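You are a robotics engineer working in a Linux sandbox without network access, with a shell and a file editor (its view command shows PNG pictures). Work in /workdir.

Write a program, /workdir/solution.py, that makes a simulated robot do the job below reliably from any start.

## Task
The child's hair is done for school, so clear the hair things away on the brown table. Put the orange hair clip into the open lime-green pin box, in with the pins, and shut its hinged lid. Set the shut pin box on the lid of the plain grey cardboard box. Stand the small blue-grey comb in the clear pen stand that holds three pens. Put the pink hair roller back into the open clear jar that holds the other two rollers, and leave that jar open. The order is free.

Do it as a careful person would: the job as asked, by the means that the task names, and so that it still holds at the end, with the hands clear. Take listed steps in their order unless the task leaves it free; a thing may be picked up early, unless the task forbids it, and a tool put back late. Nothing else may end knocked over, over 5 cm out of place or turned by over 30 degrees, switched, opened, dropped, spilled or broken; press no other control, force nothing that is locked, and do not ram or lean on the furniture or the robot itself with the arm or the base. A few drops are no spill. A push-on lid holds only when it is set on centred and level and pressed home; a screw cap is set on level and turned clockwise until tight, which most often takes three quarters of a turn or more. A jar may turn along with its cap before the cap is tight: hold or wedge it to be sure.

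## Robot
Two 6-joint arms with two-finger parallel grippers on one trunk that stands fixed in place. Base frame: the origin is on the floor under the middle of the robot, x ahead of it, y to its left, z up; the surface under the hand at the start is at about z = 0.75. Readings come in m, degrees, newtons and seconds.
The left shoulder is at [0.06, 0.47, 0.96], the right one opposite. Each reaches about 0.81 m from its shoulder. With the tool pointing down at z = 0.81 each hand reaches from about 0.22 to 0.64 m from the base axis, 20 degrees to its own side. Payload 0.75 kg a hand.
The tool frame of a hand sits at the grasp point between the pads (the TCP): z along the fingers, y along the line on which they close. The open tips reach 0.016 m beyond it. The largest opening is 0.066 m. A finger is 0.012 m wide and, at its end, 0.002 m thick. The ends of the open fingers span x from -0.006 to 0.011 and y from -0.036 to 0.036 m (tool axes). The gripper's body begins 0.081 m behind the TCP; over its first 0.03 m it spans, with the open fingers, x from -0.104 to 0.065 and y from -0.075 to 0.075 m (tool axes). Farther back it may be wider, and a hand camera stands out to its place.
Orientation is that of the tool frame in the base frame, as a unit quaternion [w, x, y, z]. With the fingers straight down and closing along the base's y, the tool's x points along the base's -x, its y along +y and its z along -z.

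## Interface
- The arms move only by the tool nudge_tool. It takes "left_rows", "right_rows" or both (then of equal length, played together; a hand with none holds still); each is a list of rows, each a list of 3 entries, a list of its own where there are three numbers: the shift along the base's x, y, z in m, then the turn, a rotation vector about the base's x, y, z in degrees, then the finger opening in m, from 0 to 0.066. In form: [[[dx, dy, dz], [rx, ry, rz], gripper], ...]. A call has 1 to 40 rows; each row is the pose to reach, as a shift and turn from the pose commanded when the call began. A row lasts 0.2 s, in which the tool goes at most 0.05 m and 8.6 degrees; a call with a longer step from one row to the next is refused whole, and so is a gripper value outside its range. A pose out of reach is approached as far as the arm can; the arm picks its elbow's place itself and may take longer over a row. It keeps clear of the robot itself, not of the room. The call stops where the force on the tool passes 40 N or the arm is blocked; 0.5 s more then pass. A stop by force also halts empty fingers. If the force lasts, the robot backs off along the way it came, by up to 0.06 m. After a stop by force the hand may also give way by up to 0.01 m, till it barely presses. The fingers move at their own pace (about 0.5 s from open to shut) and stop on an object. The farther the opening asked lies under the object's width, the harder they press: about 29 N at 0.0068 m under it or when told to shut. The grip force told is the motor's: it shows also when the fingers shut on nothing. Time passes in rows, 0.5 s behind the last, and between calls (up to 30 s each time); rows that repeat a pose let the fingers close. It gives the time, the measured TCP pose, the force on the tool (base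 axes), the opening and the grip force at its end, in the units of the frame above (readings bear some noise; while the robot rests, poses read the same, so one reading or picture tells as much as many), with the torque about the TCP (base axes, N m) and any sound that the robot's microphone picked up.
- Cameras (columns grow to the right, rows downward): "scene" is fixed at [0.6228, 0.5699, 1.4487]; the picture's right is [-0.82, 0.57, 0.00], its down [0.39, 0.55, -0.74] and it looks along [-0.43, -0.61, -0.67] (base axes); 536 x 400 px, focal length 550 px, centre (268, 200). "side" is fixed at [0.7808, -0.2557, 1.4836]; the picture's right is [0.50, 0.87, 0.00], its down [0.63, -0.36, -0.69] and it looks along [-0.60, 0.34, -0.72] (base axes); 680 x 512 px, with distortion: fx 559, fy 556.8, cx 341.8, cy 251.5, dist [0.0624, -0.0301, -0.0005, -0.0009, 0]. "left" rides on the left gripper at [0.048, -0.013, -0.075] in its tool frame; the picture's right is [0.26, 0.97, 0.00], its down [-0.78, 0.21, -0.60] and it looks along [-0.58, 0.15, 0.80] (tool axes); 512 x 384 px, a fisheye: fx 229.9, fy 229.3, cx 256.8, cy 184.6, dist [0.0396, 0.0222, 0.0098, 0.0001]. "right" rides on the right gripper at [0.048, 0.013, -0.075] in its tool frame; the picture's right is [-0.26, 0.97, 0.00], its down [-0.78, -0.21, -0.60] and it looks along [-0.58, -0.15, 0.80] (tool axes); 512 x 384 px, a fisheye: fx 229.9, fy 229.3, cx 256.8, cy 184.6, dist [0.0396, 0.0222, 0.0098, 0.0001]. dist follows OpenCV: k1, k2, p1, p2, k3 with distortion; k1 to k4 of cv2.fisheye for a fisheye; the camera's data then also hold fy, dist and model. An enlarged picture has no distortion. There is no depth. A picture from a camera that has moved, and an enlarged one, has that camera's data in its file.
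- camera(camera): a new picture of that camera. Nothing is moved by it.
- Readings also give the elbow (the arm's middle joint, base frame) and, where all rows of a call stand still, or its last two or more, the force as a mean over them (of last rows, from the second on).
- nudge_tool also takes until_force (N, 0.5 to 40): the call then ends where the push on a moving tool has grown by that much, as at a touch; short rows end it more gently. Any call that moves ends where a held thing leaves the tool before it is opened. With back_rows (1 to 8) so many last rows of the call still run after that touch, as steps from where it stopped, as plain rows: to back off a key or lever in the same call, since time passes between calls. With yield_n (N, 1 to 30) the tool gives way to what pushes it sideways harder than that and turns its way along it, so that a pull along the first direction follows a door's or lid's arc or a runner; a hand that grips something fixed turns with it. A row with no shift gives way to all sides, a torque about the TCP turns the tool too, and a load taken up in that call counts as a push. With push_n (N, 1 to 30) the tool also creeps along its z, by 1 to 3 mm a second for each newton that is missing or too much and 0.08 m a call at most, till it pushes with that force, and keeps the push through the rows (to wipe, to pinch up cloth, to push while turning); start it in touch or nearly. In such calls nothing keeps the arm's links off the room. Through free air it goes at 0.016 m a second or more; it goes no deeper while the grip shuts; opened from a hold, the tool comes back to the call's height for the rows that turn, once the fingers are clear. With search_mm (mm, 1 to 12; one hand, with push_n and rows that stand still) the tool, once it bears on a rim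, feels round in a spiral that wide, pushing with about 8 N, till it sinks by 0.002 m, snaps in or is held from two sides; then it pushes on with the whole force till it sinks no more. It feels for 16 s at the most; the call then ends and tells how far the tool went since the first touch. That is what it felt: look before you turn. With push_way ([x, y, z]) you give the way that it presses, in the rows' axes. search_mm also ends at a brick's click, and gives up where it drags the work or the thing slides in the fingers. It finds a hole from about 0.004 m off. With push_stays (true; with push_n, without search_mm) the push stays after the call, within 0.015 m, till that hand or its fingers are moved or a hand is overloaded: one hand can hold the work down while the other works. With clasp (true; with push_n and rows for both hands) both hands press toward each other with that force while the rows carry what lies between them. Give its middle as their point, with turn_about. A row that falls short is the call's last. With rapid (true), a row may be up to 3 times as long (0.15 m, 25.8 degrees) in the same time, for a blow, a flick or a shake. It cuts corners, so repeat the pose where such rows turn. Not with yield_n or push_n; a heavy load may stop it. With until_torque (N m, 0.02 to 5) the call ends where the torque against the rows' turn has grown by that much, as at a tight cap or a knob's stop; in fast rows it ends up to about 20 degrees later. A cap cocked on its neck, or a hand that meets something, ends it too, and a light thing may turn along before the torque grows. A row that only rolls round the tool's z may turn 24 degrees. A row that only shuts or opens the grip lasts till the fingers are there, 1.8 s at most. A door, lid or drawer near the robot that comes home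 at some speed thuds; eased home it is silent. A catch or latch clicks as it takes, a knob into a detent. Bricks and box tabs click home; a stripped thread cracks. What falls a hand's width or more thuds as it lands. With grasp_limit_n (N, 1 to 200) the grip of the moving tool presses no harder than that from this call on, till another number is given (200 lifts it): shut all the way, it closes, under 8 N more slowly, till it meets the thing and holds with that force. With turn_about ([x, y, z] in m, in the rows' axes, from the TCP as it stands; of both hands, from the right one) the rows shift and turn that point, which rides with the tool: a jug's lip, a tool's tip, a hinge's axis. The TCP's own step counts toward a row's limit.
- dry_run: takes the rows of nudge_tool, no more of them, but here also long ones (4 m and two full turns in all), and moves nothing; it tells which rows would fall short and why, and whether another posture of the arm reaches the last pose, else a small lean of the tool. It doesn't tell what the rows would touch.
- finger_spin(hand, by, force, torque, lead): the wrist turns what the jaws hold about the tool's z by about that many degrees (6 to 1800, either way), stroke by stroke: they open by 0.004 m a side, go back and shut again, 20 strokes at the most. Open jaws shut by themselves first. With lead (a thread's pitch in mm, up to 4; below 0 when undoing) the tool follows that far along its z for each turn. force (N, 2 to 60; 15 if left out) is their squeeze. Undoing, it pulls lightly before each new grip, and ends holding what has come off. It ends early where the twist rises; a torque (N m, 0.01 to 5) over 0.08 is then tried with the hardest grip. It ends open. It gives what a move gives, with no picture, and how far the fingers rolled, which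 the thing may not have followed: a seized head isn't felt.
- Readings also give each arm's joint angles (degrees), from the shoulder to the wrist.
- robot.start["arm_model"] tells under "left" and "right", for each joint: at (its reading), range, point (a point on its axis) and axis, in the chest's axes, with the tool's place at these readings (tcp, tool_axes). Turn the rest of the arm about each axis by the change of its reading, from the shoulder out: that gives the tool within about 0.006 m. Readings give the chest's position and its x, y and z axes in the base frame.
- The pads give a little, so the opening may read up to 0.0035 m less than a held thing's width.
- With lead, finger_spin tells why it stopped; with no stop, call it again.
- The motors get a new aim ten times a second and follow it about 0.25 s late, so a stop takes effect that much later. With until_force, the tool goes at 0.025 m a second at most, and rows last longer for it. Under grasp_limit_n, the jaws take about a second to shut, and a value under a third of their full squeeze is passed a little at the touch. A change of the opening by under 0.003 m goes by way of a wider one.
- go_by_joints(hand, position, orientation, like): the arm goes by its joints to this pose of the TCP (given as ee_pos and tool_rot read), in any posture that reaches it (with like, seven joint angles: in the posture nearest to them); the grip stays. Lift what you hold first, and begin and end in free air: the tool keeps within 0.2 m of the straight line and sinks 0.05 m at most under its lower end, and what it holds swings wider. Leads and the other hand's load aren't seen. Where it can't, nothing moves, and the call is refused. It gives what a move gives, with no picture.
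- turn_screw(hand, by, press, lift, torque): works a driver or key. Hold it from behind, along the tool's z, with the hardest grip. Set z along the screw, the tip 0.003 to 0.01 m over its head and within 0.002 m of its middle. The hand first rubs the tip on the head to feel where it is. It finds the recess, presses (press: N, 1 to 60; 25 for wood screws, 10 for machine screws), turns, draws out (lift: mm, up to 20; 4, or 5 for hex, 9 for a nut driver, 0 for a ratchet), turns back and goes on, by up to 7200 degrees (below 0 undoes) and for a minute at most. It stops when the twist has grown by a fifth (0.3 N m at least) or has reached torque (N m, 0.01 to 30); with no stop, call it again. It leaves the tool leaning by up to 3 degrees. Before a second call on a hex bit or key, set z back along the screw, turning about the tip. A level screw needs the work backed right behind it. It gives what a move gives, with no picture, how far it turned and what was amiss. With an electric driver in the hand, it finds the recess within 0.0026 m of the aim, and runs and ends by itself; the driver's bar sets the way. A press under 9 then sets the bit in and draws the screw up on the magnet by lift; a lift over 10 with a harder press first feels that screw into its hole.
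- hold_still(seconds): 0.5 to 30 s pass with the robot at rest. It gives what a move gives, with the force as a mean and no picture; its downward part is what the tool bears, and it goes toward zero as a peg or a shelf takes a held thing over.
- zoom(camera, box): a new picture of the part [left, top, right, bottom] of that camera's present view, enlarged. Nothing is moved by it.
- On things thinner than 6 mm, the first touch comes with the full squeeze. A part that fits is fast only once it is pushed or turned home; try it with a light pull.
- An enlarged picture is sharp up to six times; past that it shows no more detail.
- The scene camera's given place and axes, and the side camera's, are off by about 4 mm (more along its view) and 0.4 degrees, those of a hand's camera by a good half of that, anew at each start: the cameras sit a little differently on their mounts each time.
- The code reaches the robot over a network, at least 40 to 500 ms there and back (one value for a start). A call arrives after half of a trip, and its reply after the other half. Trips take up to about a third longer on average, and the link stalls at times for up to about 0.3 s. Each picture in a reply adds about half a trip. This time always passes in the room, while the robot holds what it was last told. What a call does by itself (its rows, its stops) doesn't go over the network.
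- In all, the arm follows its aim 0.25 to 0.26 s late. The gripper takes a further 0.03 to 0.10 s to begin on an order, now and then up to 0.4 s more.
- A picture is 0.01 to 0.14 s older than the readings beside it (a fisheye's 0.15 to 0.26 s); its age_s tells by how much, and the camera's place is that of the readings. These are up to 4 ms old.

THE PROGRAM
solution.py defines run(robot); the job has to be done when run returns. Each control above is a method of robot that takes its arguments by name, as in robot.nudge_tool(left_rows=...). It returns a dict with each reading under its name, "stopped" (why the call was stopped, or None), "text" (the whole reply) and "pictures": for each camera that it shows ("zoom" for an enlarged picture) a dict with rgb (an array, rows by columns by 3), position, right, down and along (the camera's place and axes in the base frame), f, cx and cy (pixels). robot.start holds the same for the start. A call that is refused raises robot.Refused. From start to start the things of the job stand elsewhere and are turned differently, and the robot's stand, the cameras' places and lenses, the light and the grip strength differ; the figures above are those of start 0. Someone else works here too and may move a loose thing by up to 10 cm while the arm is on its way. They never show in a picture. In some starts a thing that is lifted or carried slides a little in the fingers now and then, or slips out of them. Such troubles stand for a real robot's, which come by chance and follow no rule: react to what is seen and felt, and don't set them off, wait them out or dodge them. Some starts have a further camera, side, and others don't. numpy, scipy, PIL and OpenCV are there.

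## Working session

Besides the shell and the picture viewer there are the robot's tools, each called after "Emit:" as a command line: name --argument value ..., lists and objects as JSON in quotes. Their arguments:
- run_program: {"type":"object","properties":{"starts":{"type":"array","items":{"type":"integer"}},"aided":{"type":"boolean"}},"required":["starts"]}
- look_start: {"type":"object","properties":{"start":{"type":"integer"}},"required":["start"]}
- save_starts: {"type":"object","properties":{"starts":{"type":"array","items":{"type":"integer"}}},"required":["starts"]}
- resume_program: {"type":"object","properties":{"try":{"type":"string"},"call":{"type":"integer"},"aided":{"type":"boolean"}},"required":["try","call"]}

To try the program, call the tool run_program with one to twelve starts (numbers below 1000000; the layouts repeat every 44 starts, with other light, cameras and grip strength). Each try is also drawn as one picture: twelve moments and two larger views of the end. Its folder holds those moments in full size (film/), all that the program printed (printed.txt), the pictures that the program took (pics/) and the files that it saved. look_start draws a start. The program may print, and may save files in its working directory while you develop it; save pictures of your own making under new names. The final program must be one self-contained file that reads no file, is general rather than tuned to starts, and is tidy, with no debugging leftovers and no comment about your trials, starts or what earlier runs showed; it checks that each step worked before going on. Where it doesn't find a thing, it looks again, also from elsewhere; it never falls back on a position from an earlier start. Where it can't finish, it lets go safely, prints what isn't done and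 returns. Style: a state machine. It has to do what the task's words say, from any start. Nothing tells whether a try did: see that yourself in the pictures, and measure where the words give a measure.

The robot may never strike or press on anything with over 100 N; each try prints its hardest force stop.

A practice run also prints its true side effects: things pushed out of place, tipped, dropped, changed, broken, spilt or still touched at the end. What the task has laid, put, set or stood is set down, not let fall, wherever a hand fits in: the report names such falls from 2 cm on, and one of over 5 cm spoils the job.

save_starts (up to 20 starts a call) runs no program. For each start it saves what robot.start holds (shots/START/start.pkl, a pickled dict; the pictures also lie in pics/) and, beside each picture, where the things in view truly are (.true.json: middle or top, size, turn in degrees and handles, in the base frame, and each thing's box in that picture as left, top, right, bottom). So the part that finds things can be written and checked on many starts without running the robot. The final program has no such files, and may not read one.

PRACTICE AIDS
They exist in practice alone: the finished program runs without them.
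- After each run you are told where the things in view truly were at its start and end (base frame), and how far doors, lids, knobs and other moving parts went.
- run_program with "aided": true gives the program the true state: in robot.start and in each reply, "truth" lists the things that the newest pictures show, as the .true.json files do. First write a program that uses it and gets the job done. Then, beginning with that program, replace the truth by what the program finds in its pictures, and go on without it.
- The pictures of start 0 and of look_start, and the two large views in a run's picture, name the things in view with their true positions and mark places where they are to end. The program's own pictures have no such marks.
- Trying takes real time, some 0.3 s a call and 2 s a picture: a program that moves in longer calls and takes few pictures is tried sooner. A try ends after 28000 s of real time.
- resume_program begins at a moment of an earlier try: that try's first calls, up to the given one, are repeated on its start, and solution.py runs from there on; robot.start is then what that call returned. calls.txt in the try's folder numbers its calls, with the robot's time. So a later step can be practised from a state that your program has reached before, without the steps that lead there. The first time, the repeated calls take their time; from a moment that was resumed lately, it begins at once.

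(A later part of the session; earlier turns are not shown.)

Emit:
run_program --starts '[2000,2001,2002,2003,2004,2005,2006,2007,2008,2009,2010,2011]'

```text
start 2000: the program ran to its end; ended at 545 s after 271 calls; force stops 0; side effects: none; picture: runs/079_start2000/film.png
truly, at the start (base frame, m): orange hair clip middle [0.659, -0.223, 0.751], turned -172.0 degrees; pin box middle [0.537, -0.033, 0.76], turned 121.0 degrees; pin box lid middle [0.503, -0.053, 0.799], turned to 101.1 degrees (shut 0.0, open 115.0); gift box lid middle [0.601, 0.092, 0.811], turned -45.0 degrees; fine comb middle [0.284, 0.001, 0.751], turned -45.0 degrees; pen stand middle [0.382, 0.141, 0.788], turned -45.0 degrees; hair roller middle [0.457, -0.088, 0.78], turned 52.0 degrees; roller jar middle [0.46, 0.035, 0.794], turned -45.0 degrees; pen middle [0.373, 0.141, 0.812], turned -42.0 degrees; pen middle [0.396, 0.118, 0.811], turned -46.0 degrees; pen middle [0.381, 0.157, 0.808], turned -44.0 degrees; hair roller middle [0.445, 0.04, 0.784], turned -100.0 degrees; hair roller middle [0.471, 0.046, 0.784], turned -100.0 degrees; charging plug middle [0.445, 0.225, 0.753], turned -174.0 degrees; hair pin middle [0.525, -0.039, 0.755], turned 126.0 degrees; hair pin middle [0.537, -0.032, 0.755], turned 121.0 degrees
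truly, at the end (base frame, m): orange hair clip middle [0.605, 0.09, 0.82], turned 177.0 degrees; pin box middle [0.603, 0.089, 0.823], turned -180.0 degrees; pin box lid middle [0.603, 0.09, 0.837], turned to -0.0 degrees (shut 0.0, open 115.0); gift box lid middle [0.601, 0.092, 0.811], turned -45.0 degrees; fine comb middle [0.371, 0.124, 0.801], turned -45.0 degrees; pen stand middle [0.379, 0.138, 0.788], turned -46.0 degrees; hair roller middle [0.46, 0.023, 0.784], turned 67.0 degrees; roller jar middle [0.459, 0.035, 0.794], turned -45.0 degrees; folded notice middle [0.304, 0.366, 0.765], its own corners [[0.27, 0.282, 0.75], [0.295, 0.284, 0.807], [0.279, 0.443, 0.807], [0.253, 0.441, 0.75]], 53% lying open; phone middle [0.419, 0.352, 0.754], turned -174.0 degrees; pen middle [0.378, 0.154, 0.808], turned -46.0 degrees; charging plug middle [0.445, 0.225, 0.753], turned -174.0 degrees; pen middle [0.37, 0.138, 0.813], turned -41.0 degrees; pen middle [0.393, 0.114, 0.811], turned -47.0 degrees; right wardrobe door middle [-0.001, 0.811, 1.019], turned to 0.0 degrees (shut 0.0, open 88.0)
truly, parts that move: pin box lid turns from 0 (shut) to 115 (open) degrees: 101.1 at the start, 0 to 102.8 on the way, -0 at the end; right wardrobe door turns from 0 (shut) to 88 (open) degrees: 0 at the start, 0 to 0 on the way, 0 at the end; orange hair clip jaw turns from 0 (shut) to 26 (open) degrees: -0 at the start, -0 to -0 on the way, -0 at the end; card wallet flap turns from 0 (shut) to 170 (open) degrees: -0 at the start, -0 to -0 on the way, -0 at the end

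start 2001: the program ran to its end; ended at 484 s after 233 calls; force stops 0; side effects: none; picture: runs/079_start2001/film.png
truly, at the start (base frame, m): orange hair clip middle [0.397, -0.188, 0.751], turned 66.0 degrees; pin box middle [0.332, -0.167, 0.76], turned 105.0 degrees; pin box lid middle [0.294, -0.178, 0.799], turned to 101.1 degrees (shut 0.0, open 115.0); gift box lid middle [0.54, -0.06, 0.811], turned -90.0 degrees; fine comb middle [0.251, 0.1, 0.751], turned -90.0 degrees; pen stand middle [0.42, 0.13, 0.788], turned -90.0 degrees; hair roller middle [0.232, -0.18, 0.78], turned -22.0 degrees; roller jar middle [0.4, 0.0, 0.794], turned -90.0 degrees; pen middle [0.413, 0.103, 0.811], turned -91.0 degrees; hair roller middle [0.392, 0.014, 0.784], turned -145.0 degrees; pen middle [0.413, 0.136, 0.812], turned -87.0 degrees; hair roller middle [0.415, 0.0, 0.784], turned -145.0 degrees; pen middle [0.43, 0.142, 0.808], turned -89.0 degrees; hair pin middle [0.333, -0.167, 0.755], turned 105.0 degrees; hair pin middle [0.347, -0.164, 0.755], turned 100.0 degrees; hair pin middle [0.32, -0.171, 0.755], turned 110.0 degrees
truly, at the end (base frame, m): orange hair clip middle [0.544, -0.057, 0.82], turned -45.0 degrees; pin box middle [0.543, -0.056, 0.823], turned 89.0 degrees; pin box lid middle [0.543, -0.056, 0.837], turned to -0.0 degrees (shut 0.0, open 115.0); gift box lid middle [0.54, -0.059, 0.811], turned -90.0 degrees; fine comb middle [0.405, 0.125, 0.801], turned -89.0 degrees; pen stand middle [0.42, 0.13, 0.788], turned -90.0 degrees; hair roller middle [0.393, -0.012, 0.784], turned -37.0 degrees; roller jar middle [0.401, -0.001, 0.794], turned -89.0 degrees; hair piece middle [0.51, -0.425, 0.753], its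 own corners [[0.491, -0.285, 0.753], [0.471, -0.525, 0.753], [0.543, -0.565, 0.753], [0.529, -0.285, 0.753]], 100% lying open; folded notice middle [0.523, 0.344, 0.765], its own corners [[0.44, 0.308, 0.75], [0.46, 0.292, 0.807], [0.561, 0.416, 0.807], [0.541, 0.433, 0.75]], 53% lying open; hairbrush middle [0.598, -0.458, 0.77], turned -90.0 degrees; pen middle [0.414, 0.136, 0.813], turned -86.0 degrees; pen middle [0.43, 0.142, 0.808], turned -89.0 degrees; hair band middle [0.575, -0.302, 0.752]; pen middle [0.413, 0.103, 0.812], turned -91.0 degrees
truly, parts that move: pin box lid turns from 0 (shut) to 115 (open) degrees: 101.1 at the start, 0 to 101.1 on the way, -0 at the end; orange hair clip jaw turns from 0 (shut) to 26 (open) degrees: -0 at the start, -0 to -0 on the way, -0 at the end

start 2002: the program ran to its end; ended at 397 s after 199 calls; force stops 0; side effects: none; picture: runs/079_start2002/film.png
truly, at the start (base frame, m): orange hair clip middle [0.233, -0.108, 0.751], turned 90.0 degrees; pin box middle [0.375, -0.13, 0.76], turned -155.0 degrees; pin box lid middle [0.392, -0.165, 0.799], turned to 101.1 degrees (shut 0.0, open 115.0); gift box lid middle [0.54, 0.04, 0.811], turned -90.0 degrees; fine comb middle [0.251, 0.2, 0.751], turned -90.0 degrees; pen stand middle [0.42, 0.23, 0.788], turned -90.0 degrees; hair roller middle [0.257, -0.018, 0.78], turned 84.0 degrees; roller jar middle [0.4, 0.1, 0.794], turned -90.0 degrees; pen middle [0.413, 0.203, 0.811], turned -91.0 degrees; pen middle [0.413, 0.236, 0.812], turned -87.0 degrees; hair roller middle [0.392, 0.114, 0.784], turned -145.0 degrees; pen middle [0.43, 0.242, 0.808], turned -89.0 degrees; hair roller middle [0.415, 0.1, 0.784], turned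 -145.0 degrees; hair pin middle [0.369, -0.116, 0.755], turned -160.0 degrees; hair pin middle [0.375, -0.129, 0.755], turned -155.0 degrees; hair pin middle [0.381, -0.142, 0.755], turned -150.0 degrees
truly, at the end (base frame, m): orange hair clip middle [0.54, 0.04, 0.823], turned -153.0 degrees; pin box middle [0.538, 0.041, 0.823], turned -151.0 degrees; pin box lid middle [0.538, 0.041, 0.837], turned to -0.0 degrees (shut 0.0, open 115.0); gift box lid middle [0.54, 0.04, 0.811], turned -90.0 degrees; fine comb middle [0.405, 0.224, 0.801], turned -89.0 degrees; pen stand middle [0.42, 0.23, 0.788], turned -90.0 degrees; hair roller middle [0.394, 0.089, 0.784], turned 84.0 degrees; roller jar middle [0.4, 0.1, 0.794], turned -90.0 degrees; pen middle [0.414, 0.236, 0.813], turned -86.0 degrees; pen middle [0.43, 0.242, 0.808], turned -89.0 degrees; folded notice middle [0.523, 0.444, 0.765], its own corners [[0.44, 0.408, 0.75], [0.46, 0.392, 0.807], [0.561, 0.516, 0.807], [0.541, 0.533, 0.75]], 53% lying open; pen middle [0.413, 0.203, 0.812], turned -90.0 degrees; hair piece middle [0.51, -0.325, 0.753], its own corners [[0.491, -0.185, 0.753], [0.471, -0.425, 0.753], [0.543, -0.465, 0.753], [0.529, -0.185, 0.753]], 100% lying open; hairbrush middle [0.598, -0.358, 0.77], turned -90.0 degrees; charging plug middle [0.524, 0.245, 0.753], turned 141.0 degrees; phone middle [0.596, 0.353, 0.754], turned 141.0 degrees
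truly, parts that move: pin box lid turns from 0 (shut) to 115 (open) degrees: 101.1 at the start, -0 to 101.1 on the way, -0 at the end; orange hair clip jaw turns from 0 (shut) to 26 (open) degrees: -0 at the start, -0 to -0 on the way, -0 at the end; section clip jaw turns from 0 (shut) to 26 (open) degrees: -0 at the start, -0 to -0 on the way, -0 at the end

start 2003: the program ran to its end; ended at 529 s after 233 calls; force stops 0; side effects: none; picture: runs/079_start2003/film.png
truly, at the start (base frame, m): orange hair clip middle [0.3, -0.037, 0.751], turned 48.0 degrees; pin box middle [0.465, -0.047, 0.76], turned -115.0 degrees; pin box lid middle [0.5, -0.064, 0.799], turned to 101.1 degrees (shut 0.0, open 115.0); gift box lid middle [0.59, 0.19, 0.811], turned -90.0 degrees; fine comb middle [0.301, 0.35, 0.751], turned -90.0 degrees; pen stand middle [0.47, 0.38, 0.788], turned -90.0 degrees; hair roller middle [0.329, 0.125, 0.78], turned 103.0 degrees; roller jar middle [0.45, 0.25, 0.794], turned -90.0 degrees; orange hair clip jaw middle [0.302, -0.035, 0.758], turned to -0.0 degrees (shut 0.0, open 26.0); hair roller middle [0.443, 0.263, 0.784], turned -145.0 degrees; hair pin middle [0.451, -0.041, 0.755], turned -120.0 degrees; pen middle [0.463, 0.353, 0.811], turned -91.0 degrees; hair roller middle [0.466, 0.25, 0.784], turned -145.0 degrees; hair pin middle [0.464, -0.047, 0.755], turned -115.0 degrees; hair pin middle [0.477, -0.053, 0.755], turned -110.0 degrees; pen middle [0.463, 0.386, 0.812], turned -87.0 degrees
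truly, at the end (base frame, m): orange hair clip middle [0.592, 0.186, 0.82], turned 43.0 degrees; pin box middle [0.593, 0.187, 0.823], turned -90.0 degrees; pin box lid middle [0.592, 0.187, 0.837], turned to -0.0 degrees (shut 0.0, open 115.0); gift box lid middle [0.59, 0.19, 0.811], turned -90.0 degrees; fine comb middle [0.456, 0.371, 0.801], turned -89.0 degrees; pen stand middle [0.471, 0.38, 0.788], turned -89.0 degrees; hair roller middle [0.444, 0.237, 0.784], turned 132.0 degrees; roller jar middle [0.451, 0.249, 0.794], turned -94.0 degrees; pen middle [0.465, 0.386, 0.813], turned -83.0 degrees; pen middle [0.481, 0.392, 0.808], turned -89.0 degrees; pen middle [0.465, 0.352, 0.812], turned -83.0 degrees; hair roller middle [0.444, 0.263, 0.784], turned -147.0 degrees; hair roller middle [0.467, 0.247, 0.784], turned -151.0 degrees; charging plug middle [0.574, 0.395, 0.753], turned 141.0 degrees; folded notice middle [0.574, 0.593, 0.765], its own corners [[0.49, 0.558, 0.75], [0.51, 0.542, 0.807], [0.611, 0.666, 0.807], [0.591, 0.683, 0.75]], 53% lying open
truly, parts that move: pin box lid turns from 0 (shut) to 115 (open) degrees: 101.1 at the start, 0 to 101.1 on the way, -0 at the end; orange hair clip jaw turns from 0 (shut) to 26 (open) degrees: -0 at the start, -0 to -0 on the way, -0 at the end; section clip jaw turns from 0 (shut) to 26 (open) degrees: -0 at the start, -0 to -0 on the way, -0 at the end

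start 2004: the program ran to its end; ended at 510 s after 267 calls; force stops 0; side effects: none; picture: runs/079_start2004/film.png
truly, at the start (base frame, m): orange hair clip middle [0.656, -0.175, 0.751], turned -142.0 degrees; pin box middle [0.606, -0.109, 0.76], turned 168.0 degrees; pin box lid middle [0.598, -0.148, 0.799], turned to 101.1 degrees (shut 0.0, open 115.0); gift box lid middle [0.636, 0.128, 0.811], turned -45.0 degrees; fine comb middle [0.319, 0.036, 0.751], turned -45.0 degrees; pen stand middle [0.417, 0.177, 0.788], turned -45.0 degrees; hair roller middle [0.449, -0.148, 0.78], turned 110.0 degrees; roller jar middle [0.495, 0.071, 0.794], turned -45.0 degrees; pen middle [0.408, 0.176, 0.812], turned -42.0 degrees; pen middle [0.431, 0.153, 0.811], turned -46.0 degrees; pen middle [0.416, 0.193, 0.808], turned -44.0 degrees; hair roller middle [0.48, 0.075, 0.784], turned -99.0 degrees; hair pin middle [0.603, -0.122, 0.755], turned 173.0 degrees; hair pin middle [0.606, -0.108, 0.755], turned 168.0 degrees; hair roller middle [0.506, 0.082, 0.784], turned -99.0 degrees; hair pin middle [0.609, -0.095, 0.755], turned 163.0 degrees
truly, at the end (base frame, m): orange hair clip middle [0.637, 0.119, 0.819], turned 180.0 degrees; pin box middle [0.64, 0.124, 0.823], turned 180.0 degrees; pin box lid middle [0.64, 0.124, 0.837], turned to -0.0 degrees (shut 0.0, open 115.0); gift box lid middle [0.637, 0.128, 0.811], turned -45.0 degrees; fine comb middle [0.411, 0.162, 0.801], turned -43.0 degrees; pen stand middle [0.417, 0.177, 0.788], turned -45.0 degrees; hair roller middle [0.497, 0.054, 0.784], turned 113.0 degrees; roller jar middle [0.494, 0.07, 0.794], turned -45.0 degrees; folded notice middle [0.339, 0.401,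 0.765], its own corners [[0.305, 0.317, 0.75], [0.331, 0.32, 0.807], [0.314, 0.479, 0.807], [0.288, 0.476, 0.75]], 53% lying open; phone middle [0.455, 0.388, 0.754], turned -174.0 degrees; pen middle [0.416, 0.193, 0.808], turned -44.0 degrees; pen middle [0.409, 0.177, 0.813], turned -41.0 degrees; charging plug middle [0.48, 0.261, 0.753], turned -174.0 degrees; pen middle [0.431, 0.153, 0.811], turned -46.0 degrees
truly, parts that move: pin box lid turns from 0 (shut) to 115 (open) degrees: 101.1 at the start, 0 to 101.1 on the way, -0 at the end; orange hair clip jaw turns from 0 (shut) to 26 (open) degrees: -0 at the start, -0 to -0 on the way, -0 at the end; right wardrobe door turns from 0 (shut) to 88 (open) degrees: 0 at the start, 0 to 0 on the way, 0 at the end

start 2005: the program ran to its end; ended at 470 s after 223 calls; force stops 0; side effects: none; picture: runs/079_start2005/film.png
truly, at the start (base frame, m): orange hair clip middle [0.617, -0.232, 0.751], turned 83.0 degrees; pin box middle [0.552, -0.139, 0.76], turned 26.0 degrees; pin box lid middle [0.534, -0.103, 0.799], turned to 101.1 degrees (shut 0.0, open 115.0); gift box lid middle [0.636, 0.127, 0.811], turned -45.0 degrees; fine comb middle [0.319, 0.036, 0.751], turned -45.0 degrees; pen stand middle [0.417, 0.177, 0.788], turned -45.0 degrees; hair roller middle [0.45, -0.018, 0.78], turned 105.0 degrees; roller jar middle [0.495, 0.071, 0.794], turned -45.0 degrees; pen middle [0.408, 0.176, 0.812], turned -42.0 degrees; pen middle [0.431, 0.153, 0.811], turned -46.0 degrees; pen middle [0.416, 0.192, 0.808], turned -44.0 degrees; hair roller middle [0.48, 0.075, 0.784], turned -100.0 degrees; hair roller middle [0.506, 0.081, 0.784], turned -100.0 degrees; hair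 pin middle [0.552, -0.139, 0.755], turned 26.0 degrees; hair pin middle [0.546, -0.127, 0.755], turned 31.0 degrees; hair pin middle [0.558, -0.152, 0.755], turned 22.0 degrees
truly, at the end (base frame, m): orange hair clip middle [0.64, 0.126, 0.82], turned 41.0 degrees; pin box middle [0.639, 0.128, 0.823], turned 0.0 degrees; pin box lid middle [0.639, 0.127, 0.837], turned to -0.0 degrees (shut 0.0, open 115.0); gift box lid middle [0.637, 0.127, 0.811], turned -45.0 degrees; fine comb middle [0.41, 0.163, 0.801], turned -43.0 degrees; pen stand middle [0.417, 0.177, 0.788], turned -45.0 degrees; hair roller middle [0.499, 0.054, 0.784], turned 120.0 degrees; roller jar middle [0.495, 0.07, 0.794], turned -45.0 degrees; folded notice middle [0.339, 0.401, 0.765], its own corners [[0.305, 0.317, 0.75], [0.331, 0.32, 0.807], [0.314, 0.479, 0.807], [0.288, 0.476, 0.75]], 53% lying open; phone middle [0.455, 0.388, 0.754], turned -174.0 degrees; pen middle [0.416, 0.192, 0.808], turned -44.0 degrees; pen middle [0.409, 0.177, 0.813], turned -41.0 degrees; charging plug middle [0.48, 0.261, 0.753], turned -174.0 degrees; pen middle [0.431, 0.153, 0.811], turned -45.0 degrees
truly, parts that move: pin box lid turns from 0 (shut) to 115 (open) degrees: 101.1 at the start, 0 to 101.1 on the way, -0 at the end; right wardrobe door turns from 0 (shut) to 88 (open) degrees: 0 at the start, 0 to 0 on the way, 0 at the end; orange hair clip jaw turns from 0 (shut) to 26 (open) degrees: -0 at the start, -0 to -0 on the way, -0 at the end

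start 2006: the program ran to its end; ended at 437 s after 238 calls; force stops 0; side effects: none; picture: runs/079_start2006/film.png
truly, at the start (base frame, m): orange hair clip middle [0.539, -0.113, 0.751], turned 132.0 degrees; pin box middle [0.574, -0.046, 0.76], turned 78.0 degrees; pin box lid middle [0.535, -0.038, 0.799], turned to 101.1 degrees (shut 0.0, open 115.0); gift box lid middle [0.636, 0.127, 0.811], turned -45.0 degrees; fine comb middle [0.319, 0.036, 0.751], turned -45.0 degrees; pen stand middle [0.417, 0.177, 0.788], turned -45.0 degrees; hair roller middle [0.515, -0.001, 0.78], turned -5.0 degrees; roller jar middle [0.495, 0.071, 0.794], turned -45.0 degrees; pen middle [0.408, 0.176, 0.812], turned -42.0 degrees; pen middle [0.416, 0.192, 0.808], turned -44.0 degrees; pen middle [0.431, 0.153, 0.811], turned -46.0 degrees; hair roller middle [0.48, 0.075, 0.784], turned -100.0 degrees; hair roller middle [0.506, 0.081, 0.784], turned -100.0 degrees; charging plug middle [0.48, 0.261, 0.753], turned -174.0 degrees; folded notice middle [0.339, 0.401, 0.765], its own corners [[0.305, 0.317, 0.75], [0.331, 0.32, 0.807], [0.314, 0.479, 0.807], [0.288, 0.476, 0.75]], 53% lying open; orange hair clip jaw middle [0.537, -0.111, 0.758], turned to -0.0 degrees (shut 0.0, open 26.0)
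truly, at the end (base frame, m): orange hair clip middle [0.641, 0.122, 0.82], turned -178.0 degrees; pin box middle [0.639, 0.125, 0.823], turned 135.0 degrees; pin box lid middle [0.639, 0.125, 0.837], turned to -0.0 degrees (shut 0.0, open 115.0); gift box lid middle [0.637, 0.127, 0.811], turned -45.0 degrees; fine comb middle [0.41, 0.163, 0.801], turned -44.0 degrees; pen stand middle [0.417, 0.177, 0.788], turned -45.0 degrees; hair roller middle [0.499, 0.058, 0.784], turned -6.0 degrees; roller jar middle [0.495, 0.07, 0.794], turned -46.0 degrees; folded notice middle [0.339, 0.401, 0.765], its own corners [[0.305, 0.317, 0.75], [0.331, 0.32, 0.807], [0.314, 0.479, 0.807], [0.288, 0.476, 0.75]], 53% lying open; phone middle [0.455, 0.388, 0.754], turned -174.0 degrees; pen middle [0.416, 0.192, 0.808], turned -44.0 degrees; pen middle [0.409, 0.177, 0.813], turned -41.0 degrees; charging plug middle [0.48, 0.261, 0.753], turned -174.0 degrees; pen middle [0.431, 0.153, 0.811], turned -46.0 degrees; right wardrobe door middle [0.035, 0.846, 1.019], turned to 0.0 degrees (shut 0.0, open 88.0)
truly, parts that move: pin box lid turns from 0 (shut) to 115 (open) degrees: 101.1 at the start, -0 to 101.1 on the way, -0 at the end; orange hair clip jaw turns from 0 (shut) to 26 (open) degrees: -0 at the start, -0 to -0 on the way, -0 at the end; right wardrobe door turns from 0 (shut) to 88 (open) degrees: 0 at the start, 0 to 0 on the way, 0 at the end

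start 2007: the program ran to its end; ended at 541 s after 273 calls; force stops 0; side effects: none; picture: runs/079_start2007/film.png
truly, at the start (base frame, m): orange hair clip middle [0.532, -0.163, 0.751], turned 131.0 degrees; pin box middle [0.515, -0.047, 0.76], turned 59.0 degrees; pin box lid middle [0.481, -0.027, 0.799], turned to 101.1 degrees (shut 0.0, open 115.0); gift box lid middle [0.601, 0.163, 0.811], turned -45.0 degrees; fine comb middle [0.284, 0.071, 0.751], turned -45.0 degrees; pen stand middle [0.382, 0.212, 0.788], turned -45.0 degrees; hair roller middle [0.445, 0.009, 0.78], turned 104.0 degrees; roller jar middle [0.46, 0.106, 0.794], turned -45.0 degrees; pen middle [0.373, 0.211, 0.812], turned -42.0 degrees; pen middle [0.396, 0.188, 0.811], turned -46.0 degrees; pen middle [0.381, 0.228, 0.808], turned -44.0 degrees; hair pin middle [0.503, -0.04, 0.755], turned 64.0 degrees; hair pin middle [0.515, -0.048, 0.755], turned 59.0 degrees; hair pin middle [0.527, -0.055, 0.755], turned 54.0 degrees; orange hair clip jaw middle [0.53, -0.161, 0.758], turned to -0.0 degrees (shut 0.0, open 26.0); hair roller middle [0.445, 0.11, 0.784], turned -100.0 degrees
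truly, at the end (base frame, m): orange hair clip middle [0.605, 0.159, 0.82], turned -180.0 degrees; pin box middle [0.605, 0.158, 0.823], turned 136.0 degrees; pin box lid middle [0.606, 0.158, 0.837], turned to -0.0 degrees (shut 0.0, open 115.0); gift box lid middle [0.601, 0.162, 0.811], turned -45.0 degrees; fine comb middle [0.375, 0.196, 0.801], turned -45.0 degrees; pen stand middle [0.381, 0.211, 0.788], turned -45.0 degrees; hair roller middle [0.463, 0.091, 0.784], turned 103.0 degrees; roller jar middle [0.46, 0.105, 0.794], turned -44.0 degrees; folded notice middle [0.304, 0.436, 0.765], its own corners [[0.27, 0.352, 0.75], [0.295, 0.355, 0.807], [0.279, 0.514, 0.807], [0.253, 0.511, 0.75]], 53% lying open; phone middle [0.419, 0.423, 0.754], turned -174.0 degrees; pen middle [0.38, 0.227, 0.808], turned -45.0 degrees; pen middle [0.373, 0.211, 0.813], turned -41.0 degrees; charging plug middle [0.445, 0.296, 0.753], turned -174.0 degrees; pen middle [0.396, 0.187, 0.812], turned -46.0 degrees
truly, parts that move: pin box lid turns from 0 (shut) to 115 (open) degrees: 101.1 at the start, 0 to 101.1 on the way, -0 at the end; orange hair clip jaw turns from 0 (shut) to 26 (open) degrees: -0 at the start, -0 to -0 on the way, -0 at the end; radio tuning knob turns from 0 (shut) to 270 (open) degrees: 0 at the start, 0 to 0 on the way, 0 at the end
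Trouble: the left arm stopped: stopped in row 6 (left hand): the held thing left the tool; the commanded pose is now the measured one

start 2008: the program ran to its end; ended at 524 s after 284 calls; force stops 0; side effects: none; picture: runs/079_start2008/film.png
truly, at the start (base frame, m): orange hair clip middle [0.534, -0.105, 0.751], turned 51.0 degrees; pin box middle [0.425, -0.047, 0.76], turned -165.0 degrees; pin box lid middle [0.436, -0.085, 0.799], turned to 101.1 degrees (shut 0.0, open 115.0); gift box lid middle [0.566, 0.127, 0.811], turned -45.0 degrees; fine comb middle [0.248, 0.036, 0.751], turned -45.0 degrees; pen stand middle [0.346, 0.177, 0.788], turned -45.0 degrees; hair roller middle [0.51, -0.144, 0.78], turned -39.0 degrees; roller jar middle [0.424, 0.071, 0.794], turned -45.0 degrees; pen middle [0.36, 0.153, 0.811], turned -46.0 degrees; pen middle [0.337, 0.176, 0.812], turned -42.0 degrees; pen middle [0.345, 0.192, 0.808], turned -44.0 degrees; hair roller middle [0.409, 0.075, 0.784], turned -100.0 degrees; hair roller middle [0.435, 0.081, 0.784], turned -100.0 degrees; charging plug middle [0.409, 0.261, 0.753], turned -174.0 degrees; hair pin middle [0.421, -0.033, 0.755], turned -169.0 degrees; hair pin middle [0.425, -0.046, 0.755], turned -165.0 degrees
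truly, at the end (base frame, m): orange hair clip middle [0.569, 0.125, 0.82], turned -15.0 degrees; pin box middle [0.571, 0.126, 0.823], turned -149.0 degrees; pin box lid middle [0.57, 0.127, 0.837], turned to -0.0 degrees (shut 0.0, open 115.0); gift box lid middle [0.566, 0.127, 0.811], turned -45.0 degrees; fine comb middle [0.339, 0.162, 0.801], turned -43.0 degrees; pen stand middle [0.346, 0.177, 0.788], turned -45.0 degrees; hair roller middle [0.43, 0.058, 0.784], turned 7.0 degrees; roller jar middle [0.426, 0.072, 0.794], turned -44.0 degrees; folded notice middle [0.269, 0.401, 0.765], its own corners [[0.234, 0.317, 0.75], [0.26, 0.32, 0.807], [0.244, 0.479, 0.807], [0.218, 0.476, 0.75]], 53% lying open; phone middle [0.384, 0.388, 0.754], turned -174.0 degrees; pen middle [0.345, 0.192, 0.808], turned -45.0 degrees; charging plug middle [0.409, 0.261, 0.753], turned -174.0 degrees; pen middle [0.338, 0.177, 0.813], turned -41.0 degrees; pen middle [0.36, 0.153, 0.811], turned -46.0 degrees; trinket box lid middle [0.692, 0.5, 0.904], turned to -0.0 degrees (shut 0.0, open 105.0); radio tuning knob middle [0.627, 0.407, 0.777], turned to 0.0 degrees (shut 0.0, open 270.0)
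truly, parts that move: pin box lid turns from 0 (shut) to 115 (open) degrees: 101.1 at the start, -0 to 101.1 on the way, -0 at the end; radio tuning knob turns from 0 (shut) to 270 (open) degrees: 0 at the start, 0 to 0 on the way, 0 at the end; trinket box lid turns from 0 (shut) to 105 (open) degrees: -0 at the start, -0 to -0 on the way, -0 at the end; orange hair clip jaw turns from 0 (shut) to 26 (open) degrees: -0 at the start, -0 to -0 on the way, -0 at the end; card wallet flap turns from 0 (shut) to 170 (open) degrees: -0 at the start, -0 to -0 on the way, -0 at the end

start 2009: the program ran to its end; ended at 441 s after 198 calls; force stops 0; side effects: none; picture: runs/079_start2009/film.png
truly, at the start (base frame, m): orange hair clip middle [0.481, -0.134, 0.751], turned -78.0 degrees; pin box middle [0.441, -0.073, 0.76], turned -27.0 degrees; pin box lid middle [0.459, -0.038, 0.799], turned to 101.1 degrees (shut 0.0, open 115.0); gift box lid middle [0.601, 0.163, 0.811], turned -45.0 degrees; fine comb middle [0.284, 0.071, 0.751], turned -45.0 degrees; pen stand middle [0.382, 0.212, 0.788], turned -45.0 degrees; hair roller middle [0.496, 0.021, 0.78], turned 55.0 degrees; roller jar middle [0.46, 0.106, 0.794], turned -45.0 degrees; pen middle [0.373, 0.211, 0.812], turned -42.0 degrees; pen middle [0.396, 0.188, 0.811], turned -46.0 degrees; pen middle [0.381, 0.228, 0.808], turned -44.0 degrees; hair roller middle [0.445, 0.11, 0.784], turned -100.0 degrees; hair roller middle [0.471, 0.117, 0.784], turned -100.0 degrees; hair pin middle [0.435, -0.086, 0.755], turned -32.0 degrees; hair pin middle [0.441, -0.074, 0.755], turned -27.0 degrees; hair pin middle [0.448, -0.061, 0.755], turned -22.0 degrees
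truly, at the end (base frame, m): orange hair clip middle [0.605, 0.16, 0.82], turned -31.0 degrees; pin box middle [0.604, 0.16, 0.823], turned 15.0 degrees; pin box lid middle [0.604, 0.159, 0.837], turned to 0.0 degrees (shut 0.0, open 115.0); gift box lid middle [0.602, 0.163, 0.811], turned -45.0 degrees; fine comb middle [0.374, 0.198, 0.801], turned -44.0 degrees; pen stand middle [0.382, 0.212, 0.788], turned -45.0 degrees; hair roller middle [0.461, 0.089, 0.784], turned 56.0 degrees; roller jar middle [0.458, 0.105, 0.794], turned -43.0 degrees; folded notice middle [0.304, 0.436, 0.765], its own corners [[0.27, 0.352, 0.75], [0.295, 0.355, 0.807], [0.279, 0.514, 0.807], [0.253, 0.511, 0.75]], 53% lying open; phone middle [0.419, 0.423, 0.754], turned -174.0 degrees; pen middle [0.381, 0.228, 0.808], turned -44.0 degrees; pen middle [0.373, 0.212, 0.813], turned -41.0 degrees; charging plug middle [0.445, 0.296, 0.753], turned -174.0 degrees; pen middle [0.396, 0.188, 0.811], turned -46.0 degrees
truly, parts that move: pin box lid turns from 0 (shut) to 115 (open) degrees: 101.1 at the start, -0 to 101.1 on the way, 0 at the end; orange hair clip jaw turns from 0 (shut) to 26 (open) degrees: -0 at the start, -0 to -0 on the way, -0 at the end

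start 2010: the program ran to its end; ended at 648 s after 278 calls; force stops 0; side effects: none; picture: runs/079_start2010/film.png
truly, at the start (base frame, m): orange hair clip middle [0.514, -0.185, 0.751], turned -101.0 degrees; pin box middle [0.578, -0.092, 0.76], turned 131.0 degrees; pin box lid middle [0.548, -0.117, 0.799], turned to 101.1 degrees (shut 0.0, open 115.0); gift box lid middle [0.566, 0.127, 0.811], turned -45.0 degrees; fine comb middle [0.248, 0.036, 0.751], turned -45.0 degrees; pen stand middle [0.346, 0.177, 0.788], turned -45.0 degrees; hair roller middle [0.521, -0.06, 0.78], turned -30.0 degrees; roller jar middle [0.424, 0.071, 0.794], turned -45.0 degrees; pen middle [0.337, 0.176, 0.812], turned -42.0 degrees; pen middle [0.36, 0.153, 0.811], turned -46.0 degrees; pen middle [0.345, 0.192, 0.808], turned -44.0 degrees; hair roller middle [0.409, 0.075, 0.784], turned -100.0 degrees; hair roller middle [0.435, 0.081, 0.784], turned -100.0 degrees; orange hair clip jaw middle [0.514, -0.187, 0.758], turned to -0.0 degrees (shut 0.0, open 26.0); hair pin middle [0.567, -0.1, 0.755], turned 136.0 degrees; charging plug middle [0.409, 0.261, 0.753], turned -174.0 degrees
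truly, at the end (base frame, m): orange hair clip middle [0.566, 0.123, 0.82], turned -21.0 degrees; pin box middle [0.567, 0.125, 0.823], turned -150.0 degrees; pin box lid middle [0.567, 0.125, 0.837], turned to -0.0 degrees (shut 0.0, open 115.0); gift box lid middle [0.566, 0.127, 0.811], turned -45.0 degrees; fine comb middle [0.337, 0.16, 0.801], turned -43.0 degrees; pen stand middle [0.344, 0.174, 0.788], turned -44.0 degrees; hair roller middle [0.427, 0.057, 0.784], turned -15.0 degrees; roller jar middle [0.424, 0.071, 0.794], turned -45.0 degrees; folded notice middle [0.269, 0.401, 0.765], its own corners [[0.234, 0.317, 0.75], [0.26, 0.32, 0.807], [0.244, 0.479, 0.807], [0.218, 0.476, 0.75]], 53% lying open; phone middle [0.384, 0.388, 0.754], turned -174.0 degrees; pen middle [0.343, 0.19, 0.808], turned -44.0 degrees; charging plug middle [0.409, 0.261, 0.753], turned -174.0 degrees; pen middle [0.336, 0.174, 0.813], turned -39.0 degrees; pen middle [0.358, 0.151, 0.811], turned -45.0 degrees; trinket box lid middle [0.692, 0.5, 0.904], turned to -0.0 degrees (shut 0.0, open 105.0); radio tuning knob middle [0.627, 0.407, 0.777], turned to 0.0 degrees (shut 0.0, open 270.0)
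truly, parts that move: pin box lid turns from 0 (shut) to 115 (open) degrees: 101.1 at the start, 0 to 103 on the way, -0 at the end; orange hair clip jaw turns from 0 (shut) to 26 (open) degrees: -0 at the start, -0 to -0 on the way, -0 at the end; trinket box lid turns from 0 (shut) to 105 (open) degrees: -0 at the start, -0 to -0 on the way, -0 at the end; radio tuning knob turns from 0 (shut) to 270 (open) degrees: 0 at the start, 0 to 0 on the way, 0 at the end; card wallet flap turns from 0 (shut) to 170 (open) degrees: -0 at the start, -0 to -0 on the way, -0 at the end

start 2011: the program ran to its end; ended at 491 s after 245 calls; force stops 0; side effects: none; picture: runs/079_start2011/film.png
truly, at the start (base frame, m): orange hair clip middle [0.569, -0.183, 0.751], turned -113.0 degrees; pin box middle [0.51, -0.067, 0.76], turned 68.0 degrees; pin box lid middle [0.474, -0.052, 0.799], turned to 101.1 degrees (shut 0.0, open 115.0); gift box lid middle [0.601, 0.163, 0.811], turned -45.0 degrees; fine comb middle [0.284, 0.071, 0.751], turned -45.0 degrees; pen stand middle [0.382, 0.212, 0.788], turned -45.0 degrees; hair roller middle [0.41, 0.017, 0.78], turned 160.0 degrees; roller jar middle [0.46, 0.106, 0.794], turned -45.0 degrees; pen middle [0.373, 0.211, 0.812], turned -42.0 degrees; pen middle [0.396, 0.188, 0.811], turned -46.0 degrees; pen middle [0.381, 0.228, 0.808], turned -44.0 degrees; hair roller middle [0.445, 0.11, 0.784], turned -100.0 degrees; hair roller middle [0.471, 0.117, 0.784], turned -100.0 degrees; charging plug middle [0.445, 0.296, 0.753], turned -174.0 degrees; hair pin middle [0.498, -0.062, 0.755], turned 73.0 degrees; hair pin middle [0.511, -0.068, 0.755], turned 68.0 degrees
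truly, at the end (base frame, m): orange hair clip middle [0.605, 0.161, 0.82], turned -30.0 degrees; pin box middle [0.604, 0.16, 0.823], turned 121.0 degrees; pin box lid middle [0.604, 0.161, 0.837], turned to -0.0 degrees (shut 0.0, open 115.0); gift box lid middle [0.601, 0.162, 0.811], turned -45.0 degrees; fine comb middle [0.375, 0.198, 0.801], turned -44.0 degrees; pen stand middle [0.382, 0.212, 0.788], turned -45.0 degrees; hair roller middle [0.463, 0.091, 0.784], turned 175.0 degrees; roller jar middle [0.459, 0.107, 0.794], turned -44.0 degrees; folded notice middle [0.304, 0.436, 0.765], its own corners [[0.27, 0.352, 0.75], [0.295, 0.355, 0.807], [0.279, 0.514, 0.807], [0.253, 0.511, 0.75]], 53% lying open; phone middle [0.419, 0.423, 0.754], turned -174.0 degrees; pen middle [0.381, 0.228, 0.808], turned -44.0 degrees; pen middle [0.373, 0.212, 0.813], turned -41.0 degrees; charging plug middle [0.445, 0.296, 0.753], turned -174.0 degrees; pen middle [0.396, 0.188, 0.811], turned -46.0 degrees
truly, parts that move: pin box lid turns from 0 (shut) to 115 (open) degrees: 101.1 at the start, -0 to 101.1 on the way, -0 at the end; orange hair clip jaw turns from 0 (shut) to 26 (open) degrees: -0 at the start, -0 to -0 on the way, -0 at the end; radio tuning knob turns from 0 (shut) to 270 (open) degrees: 0 at the start, 0 to 0 on the way, 0 at the end
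```

```bash
cd /workdir/runs; for d in 079_start*; do echo "$d: $(cat $d/printed.txt | tr '\n' '|' | cut -c1-300)"; done; cd ../dev; cat ends.py; python3 ends.py 079
```

```text
079_start2000: 
079_start2001: 
079_start2002: 
079_start2003: 
079_start2004: 
079_start2005: 
079_start2006: 
079_start2007: Trouble: the left arm stopped: stopped in row 6 (left hand): the held thing left the tool; the commanded pose is now the measured one|
079_start2008: 
079_start2009: 
079_start2010: 
079_start2011: 
# usage: ends.py RUN  -> v/endsRUN.png : the last hand pictures of the pen stand are not kept apart, so this shows the end scenes
import sys,glob,numpy as np,scipy.ndimage as nd
from PIL import Image, ImageDraw
ds=sorted(glob.glob('/workdir/runs/%s_start*'%sys.argv[1]))
W=Image.new('RGB',(4*300,3*255))
for k,d in enumerate(ds):
    im=Image.open(sorted(glob.glob(d+'/film/*.png'))[-1]).convert('RGB')
    a=np.asarray(im).astype(int); g=(a[...,1]>150)&(a[...,1]-a[...,2]>90)&(a[...,1]>=a[...,0])
    l,n=nd.label(g); sz=nd.sum(g,l,range(1,n+1)); cy,cx=nd.center_of_mass(g,l,1+int(np.argmax(sz)))
    w=im.size[0]*0.42; h=w*340/400
    c=im.crop((int(cx-w/2),int(cy-h*0.62),int(cx+w/2),int(cy+h*0.38))).resize((300,255),Image.LANCZOS)
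    ImageDraw.Draw(c).text((4,4),d.split('start')[-1],fill=(255,255,0)); W.paste(c,(300*(k%4),255*(k//4)))
W.save('/workdir/v/ends%s.png'%sys.argv[1])
```

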